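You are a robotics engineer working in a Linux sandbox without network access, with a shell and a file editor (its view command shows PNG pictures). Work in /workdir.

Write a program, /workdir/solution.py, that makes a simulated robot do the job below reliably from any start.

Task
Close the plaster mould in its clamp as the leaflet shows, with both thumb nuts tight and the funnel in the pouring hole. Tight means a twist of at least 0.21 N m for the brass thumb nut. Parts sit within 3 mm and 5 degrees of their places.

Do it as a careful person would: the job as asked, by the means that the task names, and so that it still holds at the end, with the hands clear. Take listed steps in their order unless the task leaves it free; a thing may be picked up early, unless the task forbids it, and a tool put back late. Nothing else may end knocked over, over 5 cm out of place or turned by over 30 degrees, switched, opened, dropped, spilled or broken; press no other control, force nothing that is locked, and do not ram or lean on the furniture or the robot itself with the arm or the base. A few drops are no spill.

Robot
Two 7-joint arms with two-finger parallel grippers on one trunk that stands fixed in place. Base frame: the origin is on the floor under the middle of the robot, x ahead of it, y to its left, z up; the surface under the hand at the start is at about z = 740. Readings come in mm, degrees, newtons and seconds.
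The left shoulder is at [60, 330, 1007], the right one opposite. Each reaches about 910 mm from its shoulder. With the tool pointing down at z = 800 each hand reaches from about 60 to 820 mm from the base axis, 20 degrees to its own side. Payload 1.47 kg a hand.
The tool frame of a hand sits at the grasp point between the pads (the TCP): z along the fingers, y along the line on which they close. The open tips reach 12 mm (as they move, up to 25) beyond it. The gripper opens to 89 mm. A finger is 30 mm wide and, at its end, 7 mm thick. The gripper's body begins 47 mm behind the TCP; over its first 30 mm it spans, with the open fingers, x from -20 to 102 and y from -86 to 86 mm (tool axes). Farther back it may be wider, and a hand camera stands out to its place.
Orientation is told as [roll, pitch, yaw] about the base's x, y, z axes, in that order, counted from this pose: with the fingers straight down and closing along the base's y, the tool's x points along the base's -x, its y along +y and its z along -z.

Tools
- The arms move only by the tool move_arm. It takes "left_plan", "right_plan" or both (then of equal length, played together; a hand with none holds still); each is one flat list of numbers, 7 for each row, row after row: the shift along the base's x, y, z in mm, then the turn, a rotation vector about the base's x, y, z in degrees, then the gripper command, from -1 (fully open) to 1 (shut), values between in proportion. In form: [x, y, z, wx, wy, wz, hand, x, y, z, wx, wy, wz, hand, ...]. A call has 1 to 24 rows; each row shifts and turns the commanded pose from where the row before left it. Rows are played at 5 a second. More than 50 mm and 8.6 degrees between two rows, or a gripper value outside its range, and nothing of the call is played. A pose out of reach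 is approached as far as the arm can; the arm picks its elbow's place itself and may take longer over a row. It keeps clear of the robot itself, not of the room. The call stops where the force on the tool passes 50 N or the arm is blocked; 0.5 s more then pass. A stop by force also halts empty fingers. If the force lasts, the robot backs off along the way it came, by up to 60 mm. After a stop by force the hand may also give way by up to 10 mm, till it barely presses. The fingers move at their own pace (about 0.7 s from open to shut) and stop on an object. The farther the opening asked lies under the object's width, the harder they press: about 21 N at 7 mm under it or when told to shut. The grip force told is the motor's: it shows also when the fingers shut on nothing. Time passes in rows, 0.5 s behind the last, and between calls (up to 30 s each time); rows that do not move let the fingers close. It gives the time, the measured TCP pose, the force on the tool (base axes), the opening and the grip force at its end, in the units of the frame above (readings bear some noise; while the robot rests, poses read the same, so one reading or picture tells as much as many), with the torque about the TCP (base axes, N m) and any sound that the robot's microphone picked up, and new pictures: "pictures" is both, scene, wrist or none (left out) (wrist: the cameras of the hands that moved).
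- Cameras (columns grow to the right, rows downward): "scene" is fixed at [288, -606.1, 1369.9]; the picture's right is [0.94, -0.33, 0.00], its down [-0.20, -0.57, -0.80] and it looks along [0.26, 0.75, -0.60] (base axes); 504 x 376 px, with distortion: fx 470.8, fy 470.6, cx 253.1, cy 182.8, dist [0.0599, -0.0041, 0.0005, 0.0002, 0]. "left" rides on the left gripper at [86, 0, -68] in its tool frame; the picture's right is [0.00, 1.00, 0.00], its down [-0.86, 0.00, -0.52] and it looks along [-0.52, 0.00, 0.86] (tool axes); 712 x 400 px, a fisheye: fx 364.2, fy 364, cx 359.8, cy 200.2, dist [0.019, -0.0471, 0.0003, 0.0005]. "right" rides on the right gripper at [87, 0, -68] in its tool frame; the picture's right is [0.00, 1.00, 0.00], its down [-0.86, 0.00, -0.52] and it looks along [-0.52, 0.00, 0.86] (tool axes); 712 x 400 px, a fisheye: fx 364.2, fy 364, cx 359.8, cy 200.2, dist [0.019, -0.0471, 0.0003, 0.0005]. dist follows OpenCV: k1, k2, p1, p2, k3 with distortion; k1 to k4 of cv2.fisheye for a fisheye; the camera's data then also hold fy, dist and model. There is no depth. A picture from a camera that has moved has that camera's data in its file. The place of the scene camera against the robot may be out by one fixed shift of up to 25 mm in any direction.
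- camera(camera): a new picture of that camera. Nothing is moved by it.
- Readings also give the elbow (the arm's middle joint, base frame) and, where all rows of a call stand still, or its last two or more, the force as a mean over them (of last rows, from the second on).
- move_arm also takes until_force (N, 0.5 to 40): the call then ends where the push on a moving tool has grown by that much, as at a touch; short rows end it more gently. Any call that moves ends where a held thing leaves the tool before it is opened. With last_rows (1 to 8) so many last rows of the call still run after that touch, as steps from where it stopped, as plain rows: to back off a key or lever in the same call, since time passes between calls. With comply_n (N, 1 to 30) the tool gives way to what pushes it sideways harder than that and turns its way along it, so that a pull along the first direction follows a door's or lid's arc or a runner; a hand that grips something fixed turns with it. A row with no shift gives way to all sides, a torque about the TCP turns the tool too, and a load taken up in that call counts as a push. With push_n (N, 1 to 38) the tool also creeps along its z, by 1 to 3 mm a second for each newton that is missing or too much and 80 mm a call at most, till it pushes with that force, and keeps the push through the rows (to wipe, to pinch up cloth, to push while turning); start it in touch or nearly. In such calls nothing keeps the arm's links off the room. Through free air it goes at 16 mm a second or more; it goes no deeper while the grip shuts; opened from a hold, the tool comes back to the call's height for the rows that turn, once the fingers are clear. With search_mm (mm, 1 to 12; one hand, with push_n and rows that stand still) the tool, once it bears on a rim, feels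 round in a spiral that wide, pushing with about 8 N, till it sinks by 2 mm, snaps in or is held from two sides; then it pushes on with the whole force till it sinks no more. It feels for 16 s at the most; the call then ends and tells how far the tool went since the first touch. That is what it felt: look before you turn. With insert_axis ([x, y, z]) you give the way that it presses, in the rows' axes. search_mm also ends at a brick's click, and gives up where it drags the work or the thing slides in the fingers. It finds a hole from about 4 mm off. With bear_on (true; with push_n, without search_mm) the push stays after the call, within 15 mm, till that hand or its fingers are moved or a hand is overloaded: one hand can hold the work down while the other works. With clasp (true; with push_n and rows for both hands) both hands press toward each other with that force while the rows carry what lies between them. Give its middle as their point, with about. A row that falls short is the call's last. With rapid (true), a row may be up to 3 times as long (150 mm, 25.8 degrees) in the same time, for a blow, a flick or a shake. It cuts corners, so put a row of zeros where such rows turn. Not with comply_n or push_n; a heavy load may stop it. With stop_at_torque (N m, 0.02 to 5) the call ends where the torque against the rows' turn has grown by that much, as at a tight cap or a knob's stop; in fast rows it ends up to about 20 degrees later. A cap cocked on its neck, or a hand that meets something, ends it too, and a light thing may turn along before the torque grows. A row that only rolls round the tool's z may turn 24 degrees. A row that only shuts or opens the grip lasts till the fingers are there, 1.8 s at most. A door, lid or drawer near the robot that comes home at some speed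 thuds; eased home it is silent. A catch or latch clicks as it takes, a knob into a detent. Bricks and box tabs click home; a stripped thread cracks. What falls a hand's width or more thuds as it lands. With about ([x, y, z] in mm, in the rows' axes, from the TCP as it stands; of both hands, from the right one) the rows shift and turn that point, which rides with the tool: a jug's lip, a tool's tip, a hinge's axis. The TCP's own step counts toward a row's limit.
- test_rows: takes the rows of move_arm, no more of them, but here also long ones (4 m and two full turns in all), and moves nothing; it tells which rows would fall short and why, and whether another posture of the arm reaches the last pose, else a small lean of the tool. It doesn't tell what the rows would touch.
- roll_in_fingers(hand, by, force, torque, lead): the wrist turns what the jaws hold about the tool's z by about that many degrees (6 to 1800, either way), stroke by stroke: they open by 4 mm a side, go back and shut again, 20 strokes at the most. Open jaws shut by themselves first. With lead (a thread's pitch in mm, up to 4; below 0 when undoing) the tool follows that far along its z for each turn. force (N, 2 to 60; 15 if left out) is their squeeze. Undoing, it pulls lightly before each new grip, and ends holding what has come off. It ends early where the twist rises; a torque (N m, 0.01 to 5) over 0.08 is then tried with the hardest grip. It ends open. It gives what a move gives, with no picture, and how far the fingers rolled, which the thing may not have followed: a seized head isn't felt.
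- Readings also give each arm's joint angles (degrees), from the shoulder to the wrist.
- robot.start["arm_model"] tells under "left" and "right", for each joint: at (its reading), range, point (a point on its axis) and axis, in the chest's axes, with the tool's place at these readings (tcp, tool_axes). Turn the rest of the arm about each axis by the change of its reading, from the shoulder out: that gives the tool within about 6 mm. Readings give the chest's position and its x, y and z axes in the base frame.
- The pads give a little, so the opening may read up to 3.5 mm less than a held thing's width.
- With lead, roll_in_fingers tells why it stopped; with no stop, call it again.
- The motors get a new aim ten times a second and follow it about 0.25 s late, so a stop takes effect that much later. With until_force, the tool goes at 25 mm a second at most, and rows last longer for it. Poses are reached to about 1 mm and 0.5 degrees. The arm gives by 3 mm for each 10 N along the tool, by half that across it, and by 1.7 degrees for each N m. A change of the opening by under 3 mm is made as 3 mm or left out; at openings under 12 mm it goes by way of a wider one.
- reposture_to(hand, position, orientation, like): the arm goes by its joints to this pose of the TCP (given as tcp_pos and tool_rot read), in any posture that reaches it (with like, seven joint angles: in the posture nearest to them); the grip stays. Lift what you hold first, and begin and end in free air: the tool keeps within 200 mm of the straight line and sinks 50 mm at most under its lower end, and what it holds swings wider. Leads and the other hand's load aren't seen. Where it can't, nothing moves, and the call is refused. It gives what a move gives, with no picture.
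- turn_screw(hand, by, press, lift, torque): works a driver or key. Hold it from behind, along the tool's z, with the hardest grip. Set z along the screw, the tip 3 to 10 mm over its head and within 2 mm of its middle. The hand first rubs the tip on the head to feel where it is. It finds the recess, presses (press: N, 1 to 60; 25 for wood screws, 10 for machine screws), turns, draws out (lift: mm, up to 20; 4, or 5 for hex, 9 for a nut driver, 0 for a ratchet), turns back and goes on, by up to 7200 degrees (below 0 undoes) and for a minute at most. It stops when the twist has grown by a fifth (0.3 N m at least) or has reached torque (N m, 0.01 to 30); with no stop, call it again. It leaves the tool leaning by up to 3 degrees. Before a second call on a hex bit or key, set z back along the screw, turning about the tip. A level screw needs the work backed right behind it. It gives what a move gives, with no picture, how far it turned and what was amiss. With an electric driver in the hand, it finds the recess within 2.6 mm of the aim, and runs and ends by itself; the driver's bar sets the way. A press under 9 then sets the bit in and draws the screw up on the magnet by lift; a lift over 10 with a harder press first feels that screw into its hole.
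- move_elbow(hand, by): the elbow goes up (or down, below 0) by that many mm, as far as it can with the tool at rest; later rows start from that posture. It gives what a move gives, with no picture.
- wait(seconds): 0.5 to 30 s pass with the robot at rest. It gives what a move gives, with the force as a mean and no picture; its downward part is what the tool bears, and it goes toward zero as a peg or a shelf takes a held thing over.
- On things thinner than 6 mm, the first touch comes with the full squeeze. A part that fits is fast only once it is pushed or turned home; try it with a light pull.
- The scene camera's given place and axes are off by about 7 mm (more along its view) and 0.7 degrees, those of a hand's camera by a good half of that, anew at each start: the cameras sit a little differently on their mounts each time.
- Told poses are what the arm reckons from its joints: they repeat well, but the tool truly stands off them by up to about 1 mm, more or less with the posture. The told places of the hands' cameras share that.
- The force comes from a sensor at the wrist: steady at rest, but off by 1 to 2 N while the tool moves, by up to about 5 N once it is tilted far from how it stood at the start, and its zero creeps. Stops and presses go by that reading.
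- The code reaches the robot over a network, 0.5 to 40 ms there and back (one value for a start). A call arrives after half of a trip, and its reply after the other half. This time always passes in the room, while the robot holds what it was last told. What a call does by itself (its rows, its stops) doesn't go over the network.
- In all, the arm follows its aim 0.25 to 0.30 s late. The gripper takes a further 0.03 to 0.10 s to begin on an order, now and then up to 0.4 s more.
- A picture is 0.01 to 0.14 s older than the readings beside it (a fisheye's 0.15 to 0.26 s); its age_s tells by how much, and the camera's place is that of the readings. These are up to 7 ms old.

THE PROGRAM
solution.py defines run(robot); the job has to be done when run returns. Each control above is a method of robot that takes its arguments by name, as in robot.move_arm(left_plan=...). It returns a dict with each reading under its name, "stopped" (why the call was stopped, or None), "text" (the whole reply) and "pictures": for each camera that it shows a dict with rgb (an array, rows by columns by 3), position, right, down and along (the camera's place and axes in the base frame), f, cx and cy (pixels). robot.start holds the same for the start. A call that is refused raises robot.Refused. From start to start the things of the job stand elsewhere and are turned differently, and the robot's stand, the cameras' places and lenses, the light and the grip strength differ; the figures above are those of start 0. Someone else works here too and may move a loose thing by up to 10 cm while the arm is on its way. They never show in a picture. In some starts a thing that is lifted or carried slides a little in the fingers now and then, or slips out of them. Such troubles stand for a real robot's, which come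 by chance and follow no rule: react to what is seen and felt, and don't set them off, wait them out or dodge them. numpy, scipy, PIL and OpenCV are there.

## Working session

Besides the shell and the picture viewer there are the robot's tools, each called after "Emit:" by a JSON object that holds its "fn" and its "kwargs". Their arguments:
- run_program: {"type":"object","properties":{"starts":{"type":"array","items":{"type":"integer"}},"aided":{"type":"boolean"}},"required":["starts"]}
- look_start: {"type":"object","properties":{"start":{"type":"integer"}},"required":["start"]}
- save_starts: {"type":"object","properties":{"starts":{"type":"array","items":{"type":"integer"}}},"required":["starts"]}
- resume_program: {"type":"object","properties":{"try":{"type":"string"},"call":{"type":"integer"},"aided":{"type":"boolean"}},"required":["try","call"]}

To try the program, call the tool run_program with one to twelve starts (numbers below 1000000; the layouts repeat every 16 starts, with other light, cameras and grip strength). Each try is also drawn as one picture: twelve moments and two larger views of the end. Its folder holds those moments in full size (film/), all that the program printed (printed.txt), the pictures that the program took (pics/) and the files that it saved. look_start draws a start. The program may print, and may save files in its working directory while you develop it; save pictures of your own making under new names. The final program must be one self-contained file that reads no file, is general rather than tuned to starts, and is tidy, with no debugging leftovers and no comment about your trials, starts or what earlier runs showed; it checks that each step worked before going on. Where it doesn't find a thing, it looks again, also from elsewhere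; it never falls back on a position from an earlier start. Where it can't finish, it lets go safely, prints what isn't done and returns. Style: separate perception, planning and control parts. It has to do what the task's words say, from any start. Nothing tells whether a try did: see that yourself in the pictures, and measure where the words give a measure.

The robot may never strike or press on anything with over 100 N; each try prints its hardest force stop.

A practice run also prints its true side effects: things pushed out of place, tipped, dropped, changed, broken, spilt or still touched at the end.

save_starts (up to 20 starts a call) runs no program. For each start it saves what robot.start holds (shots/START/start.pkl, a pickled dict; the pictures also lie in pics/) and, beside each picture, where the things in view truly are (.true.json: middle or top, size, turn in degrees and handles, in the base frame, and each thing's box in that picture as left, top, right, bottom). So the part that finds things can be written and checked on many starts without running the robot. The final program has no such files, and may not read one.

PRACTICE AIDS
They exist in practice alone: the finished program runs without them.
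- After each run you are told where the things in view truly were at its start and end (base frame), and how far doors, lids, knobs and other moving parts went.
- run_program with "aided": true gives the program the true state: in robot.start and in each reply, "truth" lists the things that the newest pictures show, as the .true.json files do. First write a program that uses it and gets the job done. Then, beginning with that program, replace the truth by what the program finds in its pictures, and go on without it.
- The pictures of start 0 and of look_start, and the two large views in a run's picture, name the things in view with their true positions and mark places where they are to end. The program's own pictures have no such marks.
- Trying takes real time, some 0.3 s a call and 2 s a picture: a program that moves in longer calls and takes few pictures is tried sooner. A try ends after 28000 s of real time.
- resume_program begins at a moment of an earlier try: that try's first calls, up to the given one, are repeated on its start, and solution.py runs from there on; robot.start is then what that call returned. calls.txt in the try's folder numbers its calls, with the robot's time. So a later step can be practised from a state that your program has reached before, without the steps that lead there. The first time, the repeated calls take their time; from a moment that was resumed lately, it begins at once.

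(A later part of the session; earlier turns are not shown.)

Emit:
{"fn": "run_program", "kwargs": {"starts": [113,115,116,117,118,120,122,124,125,126,127,128]}}

```text
start 113: the program ran to its end; ended at 909 s after 472 calls; force stops 0; side effects: none; picture: runs/025_start113/film.png
truly, at the start (base frame, mm): mould clamp base middle [464.0, 42.0, 774.0], turned -166.0 degrees; blue mould half middle [521.0, 185.0, 749.0], turned 162.0 degrees; pink mould half middle [610.0, -118.0, 749.0], turned 92.0 degrees; clamp bar middle [716.0, -18.0, 745.0], turned -75.0 degrees; brass guide pin middle [672.0, 297.0, 754.0], turned 110.0 degrees; brass guide pin middle [749.0, 95.0, 754.0], turned -152.0 degrees; small yellow funnel middle [598.0, 327.0, 760.0], turned -126.0 degrees; brass thumb nut middle [642.0, 79.0, 747.0], turned 77.0 degrees; brass thumb nut middle [595.0, -273.0, 747.0], turned 12.0 degrees; pin holder middle [635.0, 205.0, 750.0], turned -90.0 degrees; short upright panel middle [532.0, -465.0, 778.0], turned -90.0 degrees; short upright panel middle [574.0, -465.0, 778.0], turned -90.0 degrees; short upright panel middle [616.0, -465.0, 778.0], turned -90.0 degrees; panel holder middle [595.0, -465.0, 748.0], turned -90.0 degrees
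truly, at the end (base frame, mm): mould clamp base middle [464.0, 43.0, 774.0], turned -167.0 degrees; blue mould half middle [465.0, 43.0, 761.0], turned -167.0 degrees; pink mould half middle [465.0, 43.0, 779.0], turned 13.0 degrees; clamp bar middle [465.0, 43.0, 793.0], turned 13.0 degrees; small yellow funnel middle [464.0, 42.0, 803.0], turned -159.0 degrees; brass thumb nut middle [527.0, 57.0, 805.0], turned -6.0 degrees; brass thumb nut middle [402.0, 28.0, 805.0], turned 55.0 degrees; short upright panel middle [532.0, -465.0, 778.0], turned -90.0 degrees; short upright panel middle [574.0, -465.0, 778.0], turned -90.0 degrees; short upright panel middle [616.0, -465.0, 778.0], turned -90.0 degrees; panel holder middle [595.0, -465.0, 748.0], turned -90.0 degrees; long back panel middle [658.0, -465.0, 778.0], turned -90.0 degrees; pin holder middle [635.0, 205.0, 750.0], turned -90.0 degrees
survey True missing [] | blue:l | pin:l c3 t10/10 | pin:l c9 t20/20 | pink:r | bar:l c4 t10/10 | nut:l | screw 1090 | screw 900 | nut:r | screw 1060 | screw 900 | screw 257T | screw 193T | screw 48T | screw 45T | screw 48T | screw 1T | funnel:l

start 115: the program ran to its end; ended at 1262 s after 739 calls; force stops 0; side effects: none; picture: runs/025_start115/film.png
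truly, at the start (base frame, mm): mould clamp base middle [575.0, -60.0, 774.0], turned -90.0 degrees; blue mould half middle [348.0, 7.0, 749.0], turned 60.0 degrees; pink mould half middle [383.0, -154.0, 749.0], turned -66.0 degrees; clamp bar middle [544.0, -269.0, 745.0], turned 95.0 degrees; brass guide pin middle [721.0, -49.0, 754.0], turned 137.0 degrees; brass guide pin middle [635.0, 259.0, 745.0], turned -106.0 degrees; small yellow funnel middle [437.0, 7.0, 760.0], turned 70.0 degrees; brass thumb nut middle [757.0, -337.0, 747.0], turned -32.0 degrees; brass thumb nut middle [718.0, 193.0, 747.0], turned -121.0 degrees; pin holder middle [576.0, 192.0, 750.0], turned -98.0 degrees; short upright panel middle [532.0, -515.0, 778.0], turned -90.0 degrees; short upright panel middle [574.0, -515.0, 778.0], turned -90.0 degrees; short upright panel middle [616.0, -515.0, 778.0], turned -90.0 degrees; panel holder middle [595.0, -515.0, 748.0], turned -90.0 degrees
truly, at the end (base frame, mm): mould clamp base middle [574.0, -59.0, 774.0], turned -90.0 degrees; blue mould half middle [575.0, -59.0, 761.0], turned 90.0 degrees; pink mould half middle [575.0, -59.0, 779.0], turned -90.0 degrees; clamp bar middle [575.0, -58.0, 793.0], turned 90.0 degrees; small yellow funnel middle [575.0, -59.0, 803.0], turned 70.0 degrees; brass thumb nut middle [575.0, -123.0, 805.0], turned 59.0 degrees; brass thumb nut middle [574.0, 5.0, 805.0], turned 158.0 degrees; short upright panel middle [532.0, -515.0, 778.0], turned -90.0 degrees; short upright panel middle [574.0, -515.0, 778.0], turned -90.0 degrees; pin holder middle [576.0, 192.0, 750.0], turned -98.0 degrees; short upright panel middle [616.0, -515.0, 778.0], turned -90.0 degrees; panel holder middle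 [595.0, -515.0, 748.0], turned -90.0 degrees
survey True missing [] | blue:r | pin:r c3 t10/10 6s | pin:l c29 STAGE[672.  28.] up-0.0 | !! the guide pin is not between the fingers | survey True missing [] | pin:l c29 STAGE[672.  28.] up-0.0 5s | pin:l c29 t56/34 STAGE[528.  72.] up1.0 | pin:r | pink:r | bar:r | slid [-0.8 -0.1  1.2 -0.  -0.5  0.1] s0.91 | nut:l | screw 1080 | screw 900 | nut:r | !! the right arm fell short of its pose | survey True missing [] | nut:r | !! the right arm fell short of its pose | survey True missing [] | nut:r | !! a finger met something beside the thumb nut | survey True missing [] | nut:r | screw 1080 | screw 900 | screw 245T | screw 140 (it turns too hard, or the strokes slip, at about 0.26 N m) | screw 10T | screw 21T | screw 11T | funnel:r

start 116: the program ran to its end; ended at 866 s after 440 calls; force stops 0; side effects: none; picture: runs/025_start116/film.png
truly, at the start (base frame, mm): mould clamp base middle [525.0, -67.0, 774.0], turned -102.0 degrees; blue mould half middle [729.0, 88.0, 749.0], turned -109.0 degrees; pink mould half middle [588.0, -245.0, 749.0], turned 57.0 degrees; clamp bar middle [699.0, -205.0, 745.0], turned -69.0 degrees; brass guide pin middle [722.0, 245.0, 754.0], turned 170.0 degrees; brass guide pin middle [700.0, 281.0, 754.0], turned 12.0 degrees; small yellow funnel middle [415.0, 105.0, 760.0], turned 86.0 degrees; brass thumb nut middle [507.0, 218.0, 747.0], turned 18.0 degrees; brass thumb nut middle [653.0, -68.0, 747.0], turned 52.0 degrees; pin holder middle [635.0, 155.0, 750.0], turned -90.0 degrees
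truly, at the end (base frame, mm): mould clamp base middle [525.0, -68.0, 774.0], turned -102.0 degrees; blue mould half middle [525.0, -68.0, 761.0], turned -102.0 degrees; pink mould half middle [525.0, -67.0, 779.0], turned 78.0 degrees; clamp bar middle [525.0, -67.0, 793.0], turned 78.0 degrees; small yellow funnel middle [526.0, -68.0, 803.0], turned 60.0 degrees; brass thumb nut middle [511.0, -130.0, 805.0], turned -9.0 degrees; brass thumb nut middle [538.0, -5.0, 805.0], turned -7.0 degrees; short upright panel middle [532.0, -515.0, 778.0], turned -90.0 degrees; short upright panel middle [574.0, -515.0, 778.0], turned -90.0 degrees; short upright panel middle [616.0, -515.0, 778.0], turned -90.0 degrees; panel holder middle [595.0, -515.0, 748.0], turned -90.0 degrees; long back panel middle [658.0, -515.0, 778.0], turned -90.0 degrees
survey True missing [] | blue:l c3 | pin:l | pin:l | pink:r | bar:r | nut:r | screw 1090 | screw 900 | nut:l | screw 1080 | screw 900 | screw 256T | screw 244T | screw 20T | screw 1T | funnel:l

start 117: the program ran to its end; ended at 2251 s after 1343 calls; force stops 0; side effects: none; picture: runs/025_start117/film.png
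truly, at the start (base frame, mm): mould clamp base middle [619.0, -11.0, 774.0], turned -60.0 degrees; blue mould half middle [395.0, 80.0, 749.0], turned -142.0 degrees; pink mould half middle [550.0, -239.0, 749.0], turned 39.0 degrees; clamp bar middle [769.0, -290.0, 745.0], turned 144.0 degrees; brass guide pin middle [608.0, 110.0, 754.0], turned 128.0 degrees; brass guide pin middle [771.0, -70.0, 754.0], turned 45.0 degrees; small yellow funnel middle [531.0, 220.0, 754.0], turned -151.0 degrees; brass thumb nut middle [674.0, 230.0, 747.0], turned -151.0 degrees; brass thumb nut middle [762.0, 48.0, 747.0], turned 59.0 degrees; pin holder middle [589.0, 248.0, 750.0], turned -83.0 degrees
truly, at the end (base frame, mm): mould clamp base middle [619.0, -11.0, 774.0], turned -60.0 degrees; blue mould half middle [619.0, -11.0, 761.0], turned 120.0 degrees; pink mould half middle [620.0, -10.0, 779.0], turned -60.0 degrees; clamp bar middle [619.0, -11.0, 793.0], turned 121.0 degrees; small yellow funnel middle [619.0, -10.0, 803.0], turned -92.0 degrees; brass thumb nut middle [587.0, 44.0, 805.0], turned 137.0 degrees; brass thumb nut middle [651.0, -66.0, 805.0], turned -132.0 degrees; short upright panel middle [582.0, -465.0, 778.0], turned -90.0 degrees; pin holder middle [589.0, 248.0, 750.0], turned -83.0 degrees; short upright panel middle [624.0, -465.0, 778.0], turned -90.0 degrees; short upright panel middle [666.0, -465.0, 778.0], turned -90.0 degrees; panel holder middle [645.0, -465.0, 748.0], turned -90.0 degrees
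survey True missing [] | blue:l | slid [ 0.3 -0.   2.5  0.   0.3 -0. ] s0.95 | pin:l | pin:r c4 t10/10 | slid [-0.3  0.   1.9  0.   0.   0. ] s0.69 | pink:r | bar:r | slid [-0.3  0.   4.7 -0.  -0.6 -0. ] s0.92 | nut:l | screw 1080 | screw 900 | nut:l c18 t10/10 STAGE[504.  96.] up1.0 | !! the left arm was stopped in row 6 (left hand): the held thing left the tool; the commanded pose is now the measured one | survey True missing [] | nut:l c21 t20/20 STAGE[504.  96.] up1.0 | nut:r | !! the right arm was stopped in row 6 (right hand): the held thing left the tool; the commanded pose is now the measured one | survey True missing [] | nut:l c15 STAGE[504.  96.] up-1.0 10s | nut:l c15 STAGE[504.  96.] up-1.0 9s | nut:l c15 STAGE[504.  96.] up-1.0 10s | !! the left arm was stopped in row 5 (left hand): the held thing left the tool; the commanded pose is now the measured one | survey True missing [] | nut:l c15 STAGE[504.  96.] up-1.0 10s | nut:l c15 STAGE[504.  96.] up-1.0 10s | nut:l c15 STAGE[504.  96.] up-1.0 9s | slid [-0.  -0.   3.5 -0.   0.   0. ] s1.00 | nut:l c15 STAGE[504.  96.] up-1.0 10s | nut:l c15 STAGE[504.  96.] up-1.0 10s | nut:l c15 STAGE[504.  96.] up-1.0 10s | slid [-0.   0.   2.7 -0.   0.   0. ] s1.00 | nut:l c15 STAGE[504.  96.] up-1.0 10s | nut:l c15 STAGE[504.  96.] up-1.0 9s | nut:l c15 STAGE[504.  96.] up-1.0 9s | nut:l c15 STAGE[504.  96.] up-1.0 9s | !! the thumb nut does not get to its place | survey True missing [] | nut:l c15 STAGE[504.  96.] up-1.0 10s | nut:l c15 STAGE[504.  96.] up-1.0 10s | nut:l c15 STAGE[504.  96.] up-1.0 10s | nut:l c15 STAGE[504.  96.] up-1.0 9s | nut:l c15 STAGE[504.  96.] up-1.0 9s | nut:l c15 STAGE[504.  96.] up-1.0 9s | nut:l c15 STAGE[504.  96.] up-1.0 9s | nut:l c15 STAGE[504.  96.] up-1.0 9s | nut:l c15 STAGE[504.  96.]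 up-1.0 9s | nut:l c15 STAGE[504.  96.] up-1.0 9s | !! the thumb nut does not get to its place | survey True missing [] | nut:l c15 STAGE[504.  96.] up-1.0 9s | nut:l c15 STAGE[504.  96.] up-1.0 9s | !! the left arm was stopped in row 5 (left hand): the held thing left the tool; the commanded pose is now the measured one | survey True missing [] | nut:r | screw 1080 | screw 900 | screw 246T | screw 108 (it turns too hard, or the strokes slip, at about 0.26 N m) | screw 47T | screw 54T | screw 141T | screw 1T | funnel:l c9 t10/52

start 118: the program ran to its end; ended at 858 s after 450 calls; force stops 0; side effects: none; picture: runs/025_start118/film.png
truly, at the start (base frame, mm): mould clamp base middle [562.0, 17.0, 774.0], turned -114.0 degrees; blue mould half middle [397.0, 142.0, 749.0], turned -61.0 degrees; pink mould half middle [425.0, -247.0, 749.0], turned 160.0 degrees; clamp bar middle [679.0, -226.0, 745.0], turned -6.0 degrees; brass guide pin middle [459.0, 230.0, 754.0], turned 162.0 degrees; brass guide pin middle [714.0, 98.0, 754.0], turned 62.0 degrees; small yellow funnel middle [557.0, 245.0, 760.0], turned 69.0 degrees; brass thumb nut middle [686.0, -64.0, 747.0], turned -146.0 degrees; brass thumb nut middle [386.0, 26.0, 747.0], turned 52.0 degrees; short upright panel middle [532.0, -415.0, 778.0], turned -90.0 degrees; short upright panel middle [574.0, -415.0, 778.0], turned -90.0 degrees; short upright panel middle [616.0, -415.0, 778.0], turned -90.0 degrees; panel holder middle [595.0, -415.0, 748.0], turned -90.0 degrees; long back panel middle [658.0, -415.0, 778.0], turned -90.0 degrees
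truly, at the end (base frame, mm): mould clamp base middle [562.0, 17.0, 774.0], turned -113.0 degrees; blue mould half middle [562.0, 17.0, 761.0], turned -113.0 degrees; pink mould half middle [563.0, 17.0, 779.0], turned -113.0 degrees; clamp bar middle [563.0, 18.0, 793.0], turned 67.0 degrees; small yellow funnel middle [563.0, 17.0, 803.0], turned 46.0 degrees; brass thumb nut middle [536.0, -41.0, 805.0], turned -167.0 degrees; brass thumb nut middle [587.0, 76.0, 805.0], turned 17.0 degrees; short upright panel middle [532.0, -415.0, 778.0], turned -90.0 degrees; short upright panel middle [574.0, -415.0, 778.0], turned -90.0 degrees; short upright panel middle [616.0, -415.0, 778.0], turned -90.0 degrees; panel holder middle [595.0, -415.0, 748.0], turned -90.0 degrees; long back panel middle [658.0, -415.0, 778.0], turned -90.0 degrees; pin holder middle [635.0, 255.0, 750.0], turned -90.0 degrees
survey True missing [] | blue:l | pin:l | pin:l | pink:r | bar:r | slid [-0.7  0.   0.7  0.  -0.8 -0.1] s0.83 | nut:l | screw 1090 | screw 900 | nut:r | screw 1090 | screw 900 | screw 258T | screw 164T | screw 23T | screw 1T | funnel:l

start 120: the program ran to its end; ended at 890 s after 454 calls; force stops 0; side effects: none; picture: runs/025_start120/film.png
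truly, at the start (base frame, mm): mould clamp base middle [504.0, -5.0, 774.0], turned 130.0 degrees; blue mould half middle [666.0, 27.0, 749.0], turned 38.0 degrees; pink mould half middle [561.0, -223.0, 749.0], turned -94.0 degrees; clamp bar middle [731.0, -202.0, 745.0], turned 52.0 degrees; brass guide pin middle [643.0, 123.0, 754.0], turned -39.0 degrees; brass guide pin middle [756.0, 217.0, 754.0], turned -56.0 degrees; small yellow funnel middle [480.0, 283.0, 760.0], turned 116.0 degrees; brass thumb nut middle [522.0, 186.0, 747.0], turned -129.0 degrees; brass thumb nut middle [654.0, -335.0, 747.0], turned -130.0 degrees; short upright panel middle [582.0, -465.0, 778.0], turned -90.0 degrees; short upright panel middle [624.0, -465.0, 778.0], turned -90.0 degrees; short upright panel middle [666.0, -465.0, 778.0], turned -90.0 degrees; panel holder middle [645.0, -465.0, 748.0], turned -90.0 degrees
truly, at the end (base frame, mm): mould clamp base middle [503.0, -5.0, 774.0], turned 130.0 degrees; blue mould half middle [504.0, -5.0, 761.0], turned -50.0 degrees; pink mould half middle [504.0, -5.0, 779.0], turned 130.0 degrees; clamp bar middle [504.0, -6.0, 793.0], turned -50.0 degrees; small yellow funnel middle [504.0, -6.0, 803.0], turned 71.0 degrees; brass thumb nut middle [462.0, 44.0, 805.0], turned 153.0 degrees; brass thumb nut middle [545.0, -54.0, 805.0], turned 165.0 degrees; short upright panel middle [582.0, -465.0, 778.0], turned -90.0 degrees; short upright panel middle [624.0, -465.0, 778.0], turned -90.0 degrees; short upright panel middle [666.0, -465.0, 778.0], turned -90.0 degrees; panel holder middle [645.0, -465.0, 748.0], turned -90.0 degrees
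survey True missing [] | blue:l | pin:l | pin:l c8 t20/20 | pink:r | bar:r | nut:l | screw 1090 | screw 900 | nut:r | screw 1080 | screw 900 | screw 229T | screw 140 (it turns too hard, or the strokes slip, at about 0.27 N m) | screw 10T | screw 10T | funnel:l

start 122: the program ran to its end; ended at 902 s after 496 calls; force stops 0; side effects: none; picture: runs/025_start122/film.png
truly, at the start (base frame, mm): mould clamp base middle [579.0, 9.0, 774.0], turned -94.0 degrees; blue mould half middle [550.0, 208.0, 749.0], turned -99.0 degrees; pink mould half middle [427.0, 94.0, 749.0], turned -3.0 degrees; clamp bar middle [517.0, -232.0, 745.0], turned 63.0 degrees; brass guide pin middle [476.0, 147.0, 754.0], turned -136.0 degrees; brass guide pin middle [445.0, 201.0, 754.0], turned 38.0 degrees; small yellow funnel middle [421.0, -1.0, 760.0], turned -160.0 degrees; brass thumb nut middle [431.0, 185.0, 747.0], turned -133.0 degrees; brass thumb nut middle [684.0, -6.0, 747.0], turned -31.0 degrees; pin holder middle [635.0, 205.0, 750.0], turned -90.0 degrees; short upright panel middle [532.0, -465.0, 778.0], turned -90.0 degrees; short upright panel middle [574.0, -465.0, 778.0], turned -90.0 degrees; short upright panel middle [616.0, -465.0, 778.0], turned -90.0 degrees; panel holder middle [595.0, -465.0, 748.0], turned -90.0 degrees; long back panel middle [658.0, -465.0, 778.0], turned -90.0 degrees
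truly, at the end (base frame, mm): mould clamp base middle [579.0, 9.0, 774.0], turned -94.0 degrees; blue mould half middle [579.0, 9.0, 761.0], turned -94.0 degrees; pink mould half middle [580.0, 9.0, 779.0], turned -94.0 degrees; clamp bar middle [580.0, 9.0, 793.0], turned 86.0 degrees; small yellow funnel middle [580.0, 8.0, 803.0], turned -164.0 degrees; brass thumb nut middle [583.0, 73.0, 805.0], turned 174.0 degrees; brass thumb nut middle [574.0, -55.0, 805.0], turned -40.0 degrees; short upright panel middle [532.0, -465.0, 778.0], turned -90.0 degrees; short upright panel middle [574.0, -465.0, 778.0], turned -90.0 degrees; short upright panel middle [616.0, -465.0, 778.0], turned -90.0 degrees; panel holder middle [595.0, -465.0, 748.0], turned -90.0 degrees; long back panel middle [658.0, -465.0, 778.0], turned -90.0 degrees; pin holder middle [635.0, 205.0, 750.0], turned -90.0 degrees
survey True missing [] | blue:l | pin:l | pin:l c4 t10/10 | !! the guide pin is not between the fingers | survey True missing [] | pin:l c4 t10/10 | pink:l | bar:r | nut:l | screw 1090 | screw 900 | nut:r | screw 1080 | screw 900 | screw 230T | screw 162T | screw 10T | funnel:l

start 124: the program ran to its end; ended at 865 s after 674 calls; force stops 0; side effects: none; picture: runs/025_start124/film.png
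truly, at the start (base frame, mm): mould clamp base middle [501.0, 16.0, 774.0], turned 9.0 degrees; blue mould half middle [415.0, 152.0, 749.0], turned -116.0 degrees; pink mould half middle [583.0, -173.0, 749.0], turned -166.0 degrees; clamp bar middle [678.0, -234.0, 745.0], turned -90.0 degrees; brass guide pin middle [704.0, 330.0, 754.0], turned 136.0 degrees; brass guide pin middle [641.0, 322.0, 754.0], turned 8.0 degrees; small yellow funnel middle [707.0, 90.0, 760.0], turned -11.0 degrees; brass thumb nut middle [389.0, -86.0, 747.0], turned 119.0 degrees; brass thumb nut middle [632.0, -5.0, 747.0], turned -157.0 degrees; pin holder middle [635.0, 205.0, 750.0], turned -90.0 degrees
truly, at the end (base frame, mm): mould clamp base middle [501.0, 16.0, 774.0], turned 9.0 degrees; blue mould half middle [502.0, 16.0, 761.0], turned 9.0 degrees; pink mould half middle [501.0, 17.0, 779.0], turned -171.0 degrees; clamp bar middle [731.0, -159.0, 745.0], turned -89.0 degrees; brass guide pin middle [534.0, 21.0, 772.0], turned 159.0 degrees; brass guide pin middle [469.0, 11.0, 772.0], turned 18.0 degrees; small yellow funnel middle [707.0, 90.0, 760.0], turned -11.0 degrees; brass thumb nut middle [389.0, -86.0, 747.0], turned 119.0 degrees; brass thumb nut middle [632.0, -5.0, 747.0], turned -157.0 degrees; short upright panel middle [532.0, -465.0, 778.0], turned -90.0 degrees; short upright panel middle [574.0, -465.0, 778.0], turned -90.0 degrees; short upright panel middle [616.0, -465.0, 778.0], turned -90.0 degrees; panel holder middle [595.0, -465.0, 748.0], turned -90.0 degrees; long back panel middle [658.0, -465.0, 778.0], turned -90.0 degrees; pin holder middle [635.0, 205.0, 750.0], turned -90.0 degrees
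survey True missing [] | blue:l | pin:l | !! the guide pin is not seen between the fingers | survey True missing [] | pin:l | pin:l | pink:r | bar:r | !! a finger met something beside the clamp bar | survey True missing [] | !! no clamp bar is seen within reach | survey True missing [] | !! no clamp bar is seen within reach | survey True missing [] | !! no clamp bar is seen within reach | survey True missing [] | !! no clamp bar is seen within reach | survey True missing [] | !! no clamp bar is seen within reach | survey True missing [] | !! no clamp bar is seen within reach | survey True missing [] | !! no clamp bar is seen within reach | survey True missing [] | !! no clamp bar is seen within reach

start 125: the program ran to its end; ended at 868 s after 442 calls; force stops 0; side effects: none; picture: runs/025_start125/film.png
truly, at the start (base frame, mm): mould clamp base middle [628.0, -90.0, 774.0], turned 94.0 degrees; blue mould half middle [723.0, 87.0, 749.0], turned -114.0 degrees; pink mould half middle [437.0, -301.0, 749.0], turned -37.0 degrees; clamp bar middle [487.0, -5.0, 745.0], turned -72.0 degrees; brass guide pin middle [647.0, 270.0, 754.0], turned 82.0 degrees; brass guide pin middle [562.0, 42.0, 754.0], turned 7.0 degrees; small yellow funnel middle [568.0, -259.0, 760.0], turned -3.0 degrees; brass thumb nut middle [569.0, 61.0, 747.0], turned -169.0 degrees; brass thumb nut middle [689.0, 294.0, 747.0], turned 45.0 degrees; short upright panel middle [574.0, -515.0, 778.0], turned -90.0 degrees; short upright panel middle [616.0, -515.0, 778.0], turned -90.0 degrees; short upright panel middle [532.0, -515.0, 778.0], turned -90.0 degrees; long back panel middle [658.0, -515.0, 778.0], turned -90.0 degrees; panel holder middle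 [595.0, -515.0, 748.0], turned -90.0 degrees; mould leaflet middle [879.0, -60.0, 873.0], turned -90.0 degrees; sealed casting stone tub middle [900.0, -395.0, 813.0], turned -98.0 degrees
truly, at the end (base frame, mm): mould clamp base middle [628.0, -90.0, 774.0], turned 94.0 degrees; blue mould half middle [628.0, -90.0, 761.0], turned 94.0 degrees; pink mould half middle [629.0, -89.0, 779.0], turned 95.0 degrees; clamp bar middle [628.0, -90.0, 793.0], turned -85.0 degrees; small yellow funnel middle [628.0, -90.0, 803.0], turned -14.0 degrees; brass thumb nut middle [623.0, -26.0, 805.0], turned 139.0 degrees; brass thumb nut middle [633.0, -154.0, 805.0], turned 13.0 degrees; short upright panel middle [532.0, -515.0, 778.0], turned -90.0 degrees; short upright panel middle [574.0, -515.0, 778.0], turned -90.0 degrees; short upright panel middle [616.0, -515.0, 778.0], turned -90.0 degrees; panel holder middle [595.0, -515.0, 748.0], turned -90.0 degrees
survey True missing [] | blue:l | pin:l | pin:r c4 t10/10 | pink:r | bar:r | nut:l | screw 1080 | screw 900 | nut:l c15 STAGE[528.  48.] up1.0 | nut:r | screw 1090 | screw 890 | screw 222T | screw 151T | screw 1T | funnel:r

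start 126: the program ran to its end; ended at 1023 s after 514 calls; force stops 0; side effects: none; picture: runs/025_start126/film.png
truly, at the start (base frame, mm): mould clamp base middle [613.0, -26.0, 774.0], turned -91.0 degrees; blue mould half middle [492.0, 167.0, 749.0], turned 169.0 degrees; pink mould half middle [522.0, -174.0, 749.0], turned 13.0 degrees; clamp bar middle [661.0, -248.0, 745.0], turned 120.0 degrees; brass guide pin middle [566.0, 218.0, 754.0], turned -55.0 degrees; brass guide pin middle [732.0, 174.0, 754.0], turned 124.0 degrees; small yellow funnel middle [496.0, 55.0, 760.0], turned -174.0 degrees; brass thumb nut middle [695.0, -113.0, 747.0], turned 177.0 degrees; brass thumb nut middle [737.0, 65.0, 747.0], turned 27.0 degrees; pin holder middle [635.0, 155.0, 750.0], turned -90.0 degrees; short upright panel middle [532.0, -515.0, 778.0], turned -90.0 degrees; short upright panel middle [574.0, -515.0, 778.0], turned -90.0 degrees
truly, at the end (base frame, mm): mould clamp base middle [613.0, -26.0, 774.0], turned -91.0 degrees; blue mould half middle [613.0, -26.0, 761.0], turned 89.0 degrees; pink mould half middle [614.0, -26.0, 779.0], turned 89.0 degrees; clamp bar middle [614.0, -25.0, 793.0], turned -91.0 degrees; small yellow funnel middle [615.0, -26.0, 803.0], turned 170.0 degrees; brass thumb nut middle [612.0, -90.0, 805.0], turned -179.0 degrees; brass thumb nut middle [614.0, 38.0, 805.0], turned 1.0 degrees; short upright panel middle [532.0, -515.0, 778.0], turned -90.0 degrees; short upright panel middle [574.0, -515.0, 778.0], turned -90.0 degrees; short upright panel middle [616.0, -515.0, 778.0], turned -90.0 degrees; panel holder middle [595.0, -515.0, 748.0], turned -90.0 degrees
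survey True missing [] | blue:l | pin:l | pin:l | pink:r | bar:r | slid [-0.8  0.   4.6  0.  -0.6  0. ] s0.93 | nut:r | screw 1090 | screw 900 | nut:l c19 t10/10 STAGE[480. 120.] up1.0 | nut:l | screw 1070 | screw 910 | screw 210T | screw 192T | screw 196T | screw 51T | screw 170T | screw 1T | funnel:l

start 127: the program ran to its end; ended at 951 s after 490 calls; force stops 0; side effects: none; picture: runs/025_start127/film.png
truly, at the start (base frame, mm): mould clamp base middle [478.0, -46.0, 774.0], turned 67.0 degrees; blue mould half middle [770.0, 182.0, 749.0], turned 70.0 degrees; pink mould half middle [735.0, -346.0, 749.0], turned -39.0 degrees; clamp bar middle [685.0, -214.0, 745.0], turned 176.0 degrees; brass guide pin middle [743.0, 273.0, 754.0], turned 35.0 degrees; brass guide pin middle [624.0, 254.0, 754.0], turned -48.0 degrees; small yellow funnel middle [614.0, 24.0, 760.0], turned 159.0 degrees; brass thumb nut middle [653.0, 362.0, 747.0], turned -1.0 degrees; brass thumb nut middle [560.0, -234.0, 747.0], turned 42.0 degrees; pin holder middle [685.0, 155.0, 750.0], turned -90.0 degrees; short upright panel middle [582.0, -515.0, 778.0], turned -90.0 degrees; short upright panel middle [624.0, -515.0, 778.0], turned -90.0 degrees
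truly, at the end (base frame, mm): mould clamp base middle [477.0, -46.0, 774.0], turned 67.0 degrees; blue mould half middle [477.0, -45.0, 761.0], turned -113.0 degrees; pink mould half middle [477.0, -45.0, 779.0], turned 67.0 degrees; clamp bar middle [477.0, -45.0, 793.0], turned -113.0 degrees; small yellow funnel middle [477.0, -46.0, 803.0], turned 166.0 degrees; brass thumb nut middle [502.0, 13.0, 805.0], turned -101.0 degrees; brass thumb nut middle [451.0, -104.0, 805.0], turned 23.0 degrees; short upright panel middle [582.0, -515.0, 778.0], turned -90.0 degrees; short upright panel middle [624.0, -515.0, 778.0], turned -90.0 degrees
survey True missing [] | blue:l c5 t4/0 | pin:l | pin:l | seek [ 1.2  2.1 -9.4] | pink:r | bar:r | nut:l | !! the thumb nut is not between the fingers | survey True missing [] | nut:l | screw 1090 | screw 900 | nut:r | screw 1050 | screw 900 | screw 66 | screw 229T | screw 163T | screw 1T | funnel:r

start 128: the program ran to its end; ended at 896 s after 448 calls; force stops 0; side effects: none; picture: runs/025_start128/film.png
truly, at the start (base frame, mm): mould clamp base middle [613.0, 58.0, 774.0], turned 90.0 degrees; blue mould half middle [371.0, 117.0, 749.0], turned 26.0 degrees; pink mould half middle [489.0, -191.0, 749.0], turned -112.0 degrees; clamp bar middle [629.0, -186.0, 745.0], turned 109.0 degrees; brass guide pin middle [533.0, 299.0, 754.0], turned -116.0 degrees; brass guide pin middle [743.0, -27.0, 754.0], turned -83.0 degrees; small yellow funnel middle [552.0, 191.0, 760.0], turned -139.0 degrees; brass thumb nut middle [433.0, -47.0, 747.0], turned -1.0 degrees; brass thumb nut middle [725.0, -141.0, 747.0], turned 28.0 degrees; pin holder middle [635.0, 255.0, 750.0], turned -90.0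 degrees; short upright panel middle [532.0, -415.0, 778.0], turned -90.0 degrees; short upright panel middle [574.0, -415.0, 778.0], turned -90.0 degrees; short upright panel middle [616.0, -415.0, 778.0], turned -90.0 degrees; panel holder middle [595.0, -415.0, 748.0], turned -90.0 degrees; long back panel middle [658.0, -415.0, 778.0], turned -90.0 degrees
truly, at the end (base frame, mm): mould clamp base middle [612.0, 59.0, 774.0], turned 90.0 degrees; blue mould half middle [613.0, 59.0, 761.0], turned -90.0 degrees; pink mould half middle [613.0, 59.0, 779.0], turned -90.0 degrees; clamp bar middle [613.0, 59.0, 793.0], turned -90.0 degrees; small yellow funnel middle [614.0, 59.0, 803.0], turned -169.0 degrees; brass thumb nut middle [612.0, 123.0, 805.0], turned -29.0 degrees; brass thumb nut middle [612.0, -5.0, 805.0], turned 43.0 degrees; short upright panel middle [532.0, -415.0, 778.0], turned -90.0 degrees; short upright panel middle [574.0, -415.0, 778.0], turned -90.0 degrees; short upright panel middle [616.0, -415.0, 778.0], turned -90.0 degrees; panel holder middle [595.0, -415.0, 748.0], turned -90.0 degrees; long back panel middle [658.0, -415.0, 778.0], turned -90.0 degrees; pin holder middle [635.0, 255.0, 750.0], turned -90.0 degrees
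survey True missing [] | blue:l | pin:l | pin:r c4 t10/10 | pink:r | bar:r | slid [-1.4 -0.1  2.2 -0.  -0.8  0.2] s0.95 | nut:r | screw 1070 | screw 900 | nut:l | screw 1090 | screw 900 | screw 217T | screw 239T | screw 47T | screw 10T | funnel:l
```

```bash
cd /workdir; ls; ls dev; wc -l dev/p*.py; ls runs | tail -30
```

```text
__pycache__
dev
dev_bak1
dev_bak2
pics
runs
shots
solution.py
start0
surveys
cam.py
col.py
delta11_left.npy
delta11_right.npy
e1.py
e2.py
e3.py
e4.py
ed.py
geo2.py
geo3.py
geo4.py
geo_fit.py
kin.py
mk.sh
mont.py
p0_head.py
p1_parts.py
p2_percep.py
p3_plan.py
p4_ctrl.py
p5_job.py
t_base.py
t_dbg.py
t_det.py
t_fix.py
t_held.py
t_pin.py
t_plan.py
t_reach.py
t_scene.py
t_shape.py
t_sv.py
t_sv2.py
t_sweep.py
tlib.py
tools_truth.py
x_dbg.py
x_ins.py
x_noise.py
x_nut.py
x_probe.py
x_survey.py
x_t.py
x_try1.py
x_try2.py
xlib.py
  115 dev/p0_head.py
  201 dev/p1_parts.py
  506 dev/p2_percep.py
  341 dev/p3_plan.py
  186 dev/p4_ctrl.py
  347 dev/p5_job.py
 1696 total
018_start12
019_start12
020_start12
021_start12
022_start12
023_start101
023_start103
023_start104
023_start105
023_start106
023_start107
023_start109
023_start110
023_start111
023_start112
023_start98
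023_start99
024_start109
025_start113
025_start115
025_start116
025_start117
025_start118
025_start120
025_start122
025_start124
025_start125
025_start126
025_start127
025_start128
```

```bash
cd /workdir/dev; cat p0_head.py p1_parts.py
```

```text
"""Close the plaster mould in its clamp, step by step as the leaflet shows.

Lengths are in mm, angles in degrees and poses are 4 x 4 matrices in the base frame.
The file has four parts: geometry, perception, planning and control.
"""
import contextlib
import copy
import functools
import itertools
from dataclasses import dataclass

import cv2
import numpy as np
from scipy import ndimage
from scipy.spatial.transform import Rotation

# ======================================================================================
# Geometry
# ======================================================================================

X, Y, Z = np.eye(3)
TOOL_DOWN = np.diag([-1.0, 1.0, -1.0, 1.0])


def shift(x=0.0, y=0.0, z=0.0):
    pose = np.eye(4)
    pose[:3, 3] = x, y, z
    return pose


def turn(axis, degrees=1.0):
    pose = np.eye(4)
    pose[:3, :3] = cv2.Rodrigues(np.radians(np.asarray(axis, float) * degrees))[0]
    return pose


def nudge(step):
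    """The pose for a shift (first three numbers) and a rotation vector (last three)."""
    return shift(*step[:3]) @ turn(step[3:])


def inverse(pose):
    result = np.eye(4)
    result[:3, :3] = pose[:3, :3].T
    result[:3, 3] = -pose[:3, :3].T @ pose[:3, 3]
    return result


def apply(pose, points):
    return np.asarray(points, float) @ pose[:3, :3].T + pose[:3, 3]


def offset(start, goal):
    """Shift and rotation vector, in base axes, that lead from one pose to another."""
    rotation = Rotation.from_matrix(goal[:3, :3] @ start[:3, :3].T)
    return np.r_[goal[:3, 3] - start[:3, 3], rotation.as_rotvec(degrees=True)]


def placed(pose, position):
    result = pose.copy()
    result[:3, 3] = position
    return result


def moved(pose, step):
    """The opposite of `offset`: a pose shifted, and turned about its own origin, in base axes."""
    return placed(turn(step[3:]) @ pose, pose[:3, 3] + step[:3])


def unit(vectors):
    return vectors / (np.linalg.norm(vectors, axis=-1, keepdims=True) + 1e-12)


def heading(pose):
    return np.degrees(np.arctan2(pose[1, 0], pose[0, 0]))


def level_frame(pose):
    """The frame at a pose's origin with its z up and its y as near to the pose's own as can be."""
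    across = unit(pose[:3, 1] * (1, 1, 0))
    frame = pose.copy()
    frame[:3, :3] = np.array([np.cross(across, Z), across, Z]).T
    return frame


def angle_between(a, b):
    return np.degrees(np.arccos(np.clip(unit(a) @ unit(b), -1.0, 1.0)))


def ring(radius, z, count=36, x=0.0):
    angles = np.arange(count) * 2 * np.pi / count
    return np.c_[x + radius * np.cos(angles), radius * np.sin(angles), np.full(count, z)]


def rectangle(length, width, z):
    return np.array([[length, width, 0], [-length, width, 0], [-length, -width, 0], [length, -width, 0]]) / 2 + z * Z


def corners(low, high):
    return np.array(list(itertools.product(*zip(low, high))), float)


def along_loop(loop, spacing, margin=0.0):
    """Evenly spaced points on a closed polygon, each with the direction of its side."""
    sides = np.roll(loop, -1, axis=0) - loop
    lengths = np.linalg.norm(sides, axis=1)
    ends = np.cumsum(lengths)
    count = max(8, int(ends[-1] / spacing))
    marks = (np.arange(count) + 0.5) * ends[-1] / count
    side = np.searchsorted(ends, marks)
    into = marks - (ends - lengths)[side]
    keep = (into >= margin) & (lengths[side] - into >= margin)
    directions = unit(sides)[side]
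    return (loop[side] + directions * into[:, None])[keep], directions[keep]


# ---- The parts. Each has its origin in the middle of its underside, z up as in the leaflet.

LUMINANCE = (0.33, 0.34, 0.33)


def outline(vertices, eye):
    """The vertices on a convex solid's silhouette, anticlockwise as the eye sees them."""
    sight = unit(vertices.mean(axis=0) - eye)
    across = unit(np.cross(sight, np.eye(3)[np.argmin(np.abs(sight))]))
    rays = vertices - eye
    flat = np.c_[rays @ across, rays @ np.cross(across, sight)] / (rays @ sight)[:, None]
    return vertices[cv2.convexHull(np.float32(flat * 1000), returnPoints=False)[:, 0]]


def edge_set(points, directions, tint, drop=0.0):
    """Rows of point, direction, colour weights and height of the wall below the edge.

    Under the colour weights the picture is brighter on the left of the direction.
    """
    return np.c_[points, directions, np.tile([*tint, drop], (len(points), 1))]


def lying(shape, tilt):
    """The pose of a part that is tilted about its y axis and touches the ground."""
    return shift(z=-apply(turn(Y, tilt), np.vstack(shape.solids))[:, 2].min()) @ turn(Y, tilt)


class Slab:
    """A flat block with round holes along its middle, given as (x, radius)."""

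    turned = False

    def __init__(self, name, colour, tint, size, holes=(), cavity=None):
        self.name, self.colour = name, colour
        self.length, self.width, self.height = size
        self.solids = [corners((-self.length / 2, -self.width / 2, 0), (self.length / 2, self.width / 2, self.height))]
        self.tilts = (0,)
        self.rim = edge_set(*along_loop(rectangle(*size), 2.5, 2.0), tint, self.height)
        loops = [along_loop(ring(radius, self.height, x=x)[::-1], 1.5) for x, radius in holes]
        loops += [along_loop(rectangle(*cavity, self.height)[::-1], 3.0, 2.0)] if cavity else []
        self.marks = [edge_set(*loop, tint) for loop in loops]

    def edges(self, eye):
        return np.vstack([self.rim, *self.marks])

    def held(self, opening):
        """The shape between shut fingers; the mould's halves are soft and get narrower."""
        shape = copy.copy(self)
        scale = np.ones(self.rim.shape[1])
        scale[1] = opening / self.width if self in (BLUE, PINK) else 1.0
        shape.rim, shape.marks = self.rim * scale, [mark * scale for mark in self.marks]
        return shape


class Plate(Slab):
    """The clamp's base: a plate with two black fences and two studs."""

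    def __init__(self):
        super().__init__("clamp base", "light", LUMINANCE, (170.0, 100.0, 12.0))
        self.rim[:, 2] -= 1.0  # the plate's edge is rounded
        self.rim[:, 9] = 0.0
        fence = np.array([[24.5, 31.6], [48.6, 31.6], [48.6, -31.6], [24.5, -31.6],
                          [24.5, -28.0], [45.0, -28.0], [45.0, 28.0], [24.5, 28.0]])
        loops = [np.c_[side * fence, np.full(8, self.height)] for side in (1, -1)]
        self.fences = np.vstack([edge_set(*along_loop(loop, 2.5, 2.5), LUMINANCE) for loop in loops])
        for side in (1, -1):
            self.solids.append(np.vstack([ring(4.0, z, 12, side * STUD_X) for z in (0, STUD_TOP)]))
            self.solids.append(corners((side * 45, -32, 0), (side * 49, 32, 17)))
            self.solids += [corners((side * 24, y * 28, 0), (side * 49, y * 32, 17)) for y in (1, -1)]

    def edges(self, eye):
        fences = self.fences.copy()
        far_side = np.sum(np.cross(Z, fences[:, 3:6]) * (eye - fences[:, :3]), axis=1) < 0
        fences[far_side, 2] += FENCE_HEIGHT
        return np.vstack([self.rim, fences])


class Turned:
    """A round part made of convex pieces, each a list of (z, radius), with circles on its top."""

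    turned = True

    def __init__(self, name, colour, tint, pieces, circles, tilts):
        self.name, self.colour, self.tint = name, colour, tint
        self.solids = [np.vstack([ring(radius, z) for z, radius in piece]) for piece in pieces]
        vertices = np.vstack(self.solids)
        self.width, self.height = 2 * vertices[:, 0].max(), vertices[:, 2].max()
        self.length = self.width
        self.circles, self.tilts = circles, tilts
        self.ends_only = False

    def held(self, opening):
        """The shape between shut fingers, which its sides mirror so that only its ends show well."""
        shape = copy.copy(self)
        shape.ends_only = True
        return shape

    def edges(self, eye):
        loops = [outline(solid, eye) for solid in self.solids]
        spacing = 0.7 if self.ends_only else 1.2
        sets = []
        for loop in loops:
            points, directions = along_loop(loop, spacing)
            free = np.ones(len(points), bool)
            for other in loops:
                if other is not loop:
                    walls = unit(np.cross(np.roll(other, -1, axis=0) - eye, other - eye))
                    free &= ((points - eye) @ walls.T).min(axis=1) < -1.0
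            sets.append(edge_set(points[free], directions[free], self.tint))
        if eye[2] > self.height + 15:
            for radius, sense in self.circles:
                points, directions = along_loop(ring(radius, self.height)[::sense], spacing)
                near = np.sum(unit(points * (1, 1, 0)) * unit(eye - points), axis=1) > 0.3
                keep = near | (sense < 0)
                sets.append(edge_set(points[keep], directions[keep], LUMINANCE))
        edges = np.vstack(sets)
        return edges[np.abs(edges[:, 4]) > 0.5] if self.ends_only else edges


STUD_X, STUD_TOP, FENCE_HEIGHT = 64.0, 68.0, 4.0
PIN_X, PIN_DEPTH = 33.0, 12.0
THREAD_PITCH = 1.25
NUT_START = 7.2  # how high over its seat a nut rests on the first turn of the thread
WOOD, BRASS = (0.6, 0.6, -1.0), (0.55, 0.55, -1.0)

BASE = Plate()
BLUE = Slab("blue half", "blue", (-1.0, 0.2, 1.0), (88.0, 54.0, 18.0), [(-PIN_X, 5.2), (PIN_X, 5.2)], (43.8, 35.8))
PINK = Slab("pink half", "pink", (1.4, -1.0, 0.0), (88.0, 54.0, 18.0), [(-PIN_X, 5.5), (0, 7.0), (PIN_X, 5.5)])
BAR = Slab("clamp bar", "warm", WOOD, (160.0, 40.0, 10.0), [(-STUD_X, 4.8), (0, 7.0), (STUD_X, 4.8)])
HOLDER = Slab("pin holder", "warm", WOOD, (160.0, 48.0, 21.0))
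PIN = Turned("guide pin", "warm", BRASS, [[(0, 3.8), (3, 4.85), (25, 4.85), (28, 3.8)]], [(3.8, 1)], (0, 90))
NUT = Turned("thumb nut", "warm", BRASS, [[(4.5, 14.8), (15, 14.8)], [(0, 9.0), (4.5, 9.0)]],
             [(4.1, -1), (14.8, 1)], (0, 90, 180))
FUNNEL = Turned("funnel", "yellow", BRASS, [[(15, 9.0), (29, 21.0), (41, 21.0)], [(0, 5.0), (2.5, 6.3), (15, 6.3)]],
                [], (0, 62, 180))


@dataclass(eq=False)
class Slot:
    """Where a part belongs, in the frame of the clamp's base."""

    shape: object
    x: float
    z: float
    entry: float
    guide: object = BASE
    start: float = 0.0

    @property
    def pose(self):
        return shift(self.x, 0, self.z)


# The leaflet's steps. `entry` is the height over its seat at which a part engages, `guide` is the
# part that it engages with, and `start` is the height at which it comes to rest without being turned.
STEPS = [[Slot(BLUE, 0, 12, FENCE_HEIGHT)],
         [Slot(PIN, x, 30 - PIN_DEPTH, PIN_DEPTH, BLUE) for x in (-PIN_X, PIN_X)],
         [Slot(PINK, 0, 30, PIN.height - PIN_DEPTH, BLUE)],
         [Slot(BAR, 0, 48, STUD_TOP - 48)],
         [Slot(NUT, x, 58, STUD_TOP - 58, BASE, NUT_START) for x in (-STUD_X, STUD_X)],
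         [Slot(FUNNEL, 0, 43, 15, BAR)]]


@dataclass(eq=False)
class Thing:
    """A part where it was last seen."""

    shape: object
    pose: np.ndarray

    def solids(self):
        return [apply(self.pose, solid) for solid in self.shape.solids]

    def middle(self):
        return apply(self.pose, self.shape.height / 2 * Z)


# ---- The gripper, in its tool frame.

FINGER_HALF_WIDTH = 15.0


def tip_reach(opening):
    """How far the fingertips lie beyond the TCP; they swing on 55 mm links."""
    return np.sqrt(55.0 ** 2 - (opening / 2 - 9.0) ** 2) - 29.2


def finger_boxes(opening):
    """Boxes (low corner, high corner) around both fingers and their links."""
    tip, inner = tip_reach(opening), opening / 2
    layers = [(0, 18, inner, 8), (18, 36, inner, 13), (36, 50, inner, 22), (50, 73, 0, inner + 38)]
    return [((-FINGER_HALF_WIDTH, min(side * y, side * (y + thick)), tip - far),
             (FINGER_HALF_WIDTH, max(side * y, side * (y + thick)), tip - near))
            for side in (1, -1) for near, far, y, thick in layers]


BODY_BOXES = [((-22, -55, -77), (40, 55, -47)), ((40, -25, -100), (104, 25, -47)),
              ((-45, -55, -150), (70, 55, -77)), ((-85, -30, -170), (-45, 30, -100)),
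              ((-55, -55, -290), (55, 55, -150))]
```

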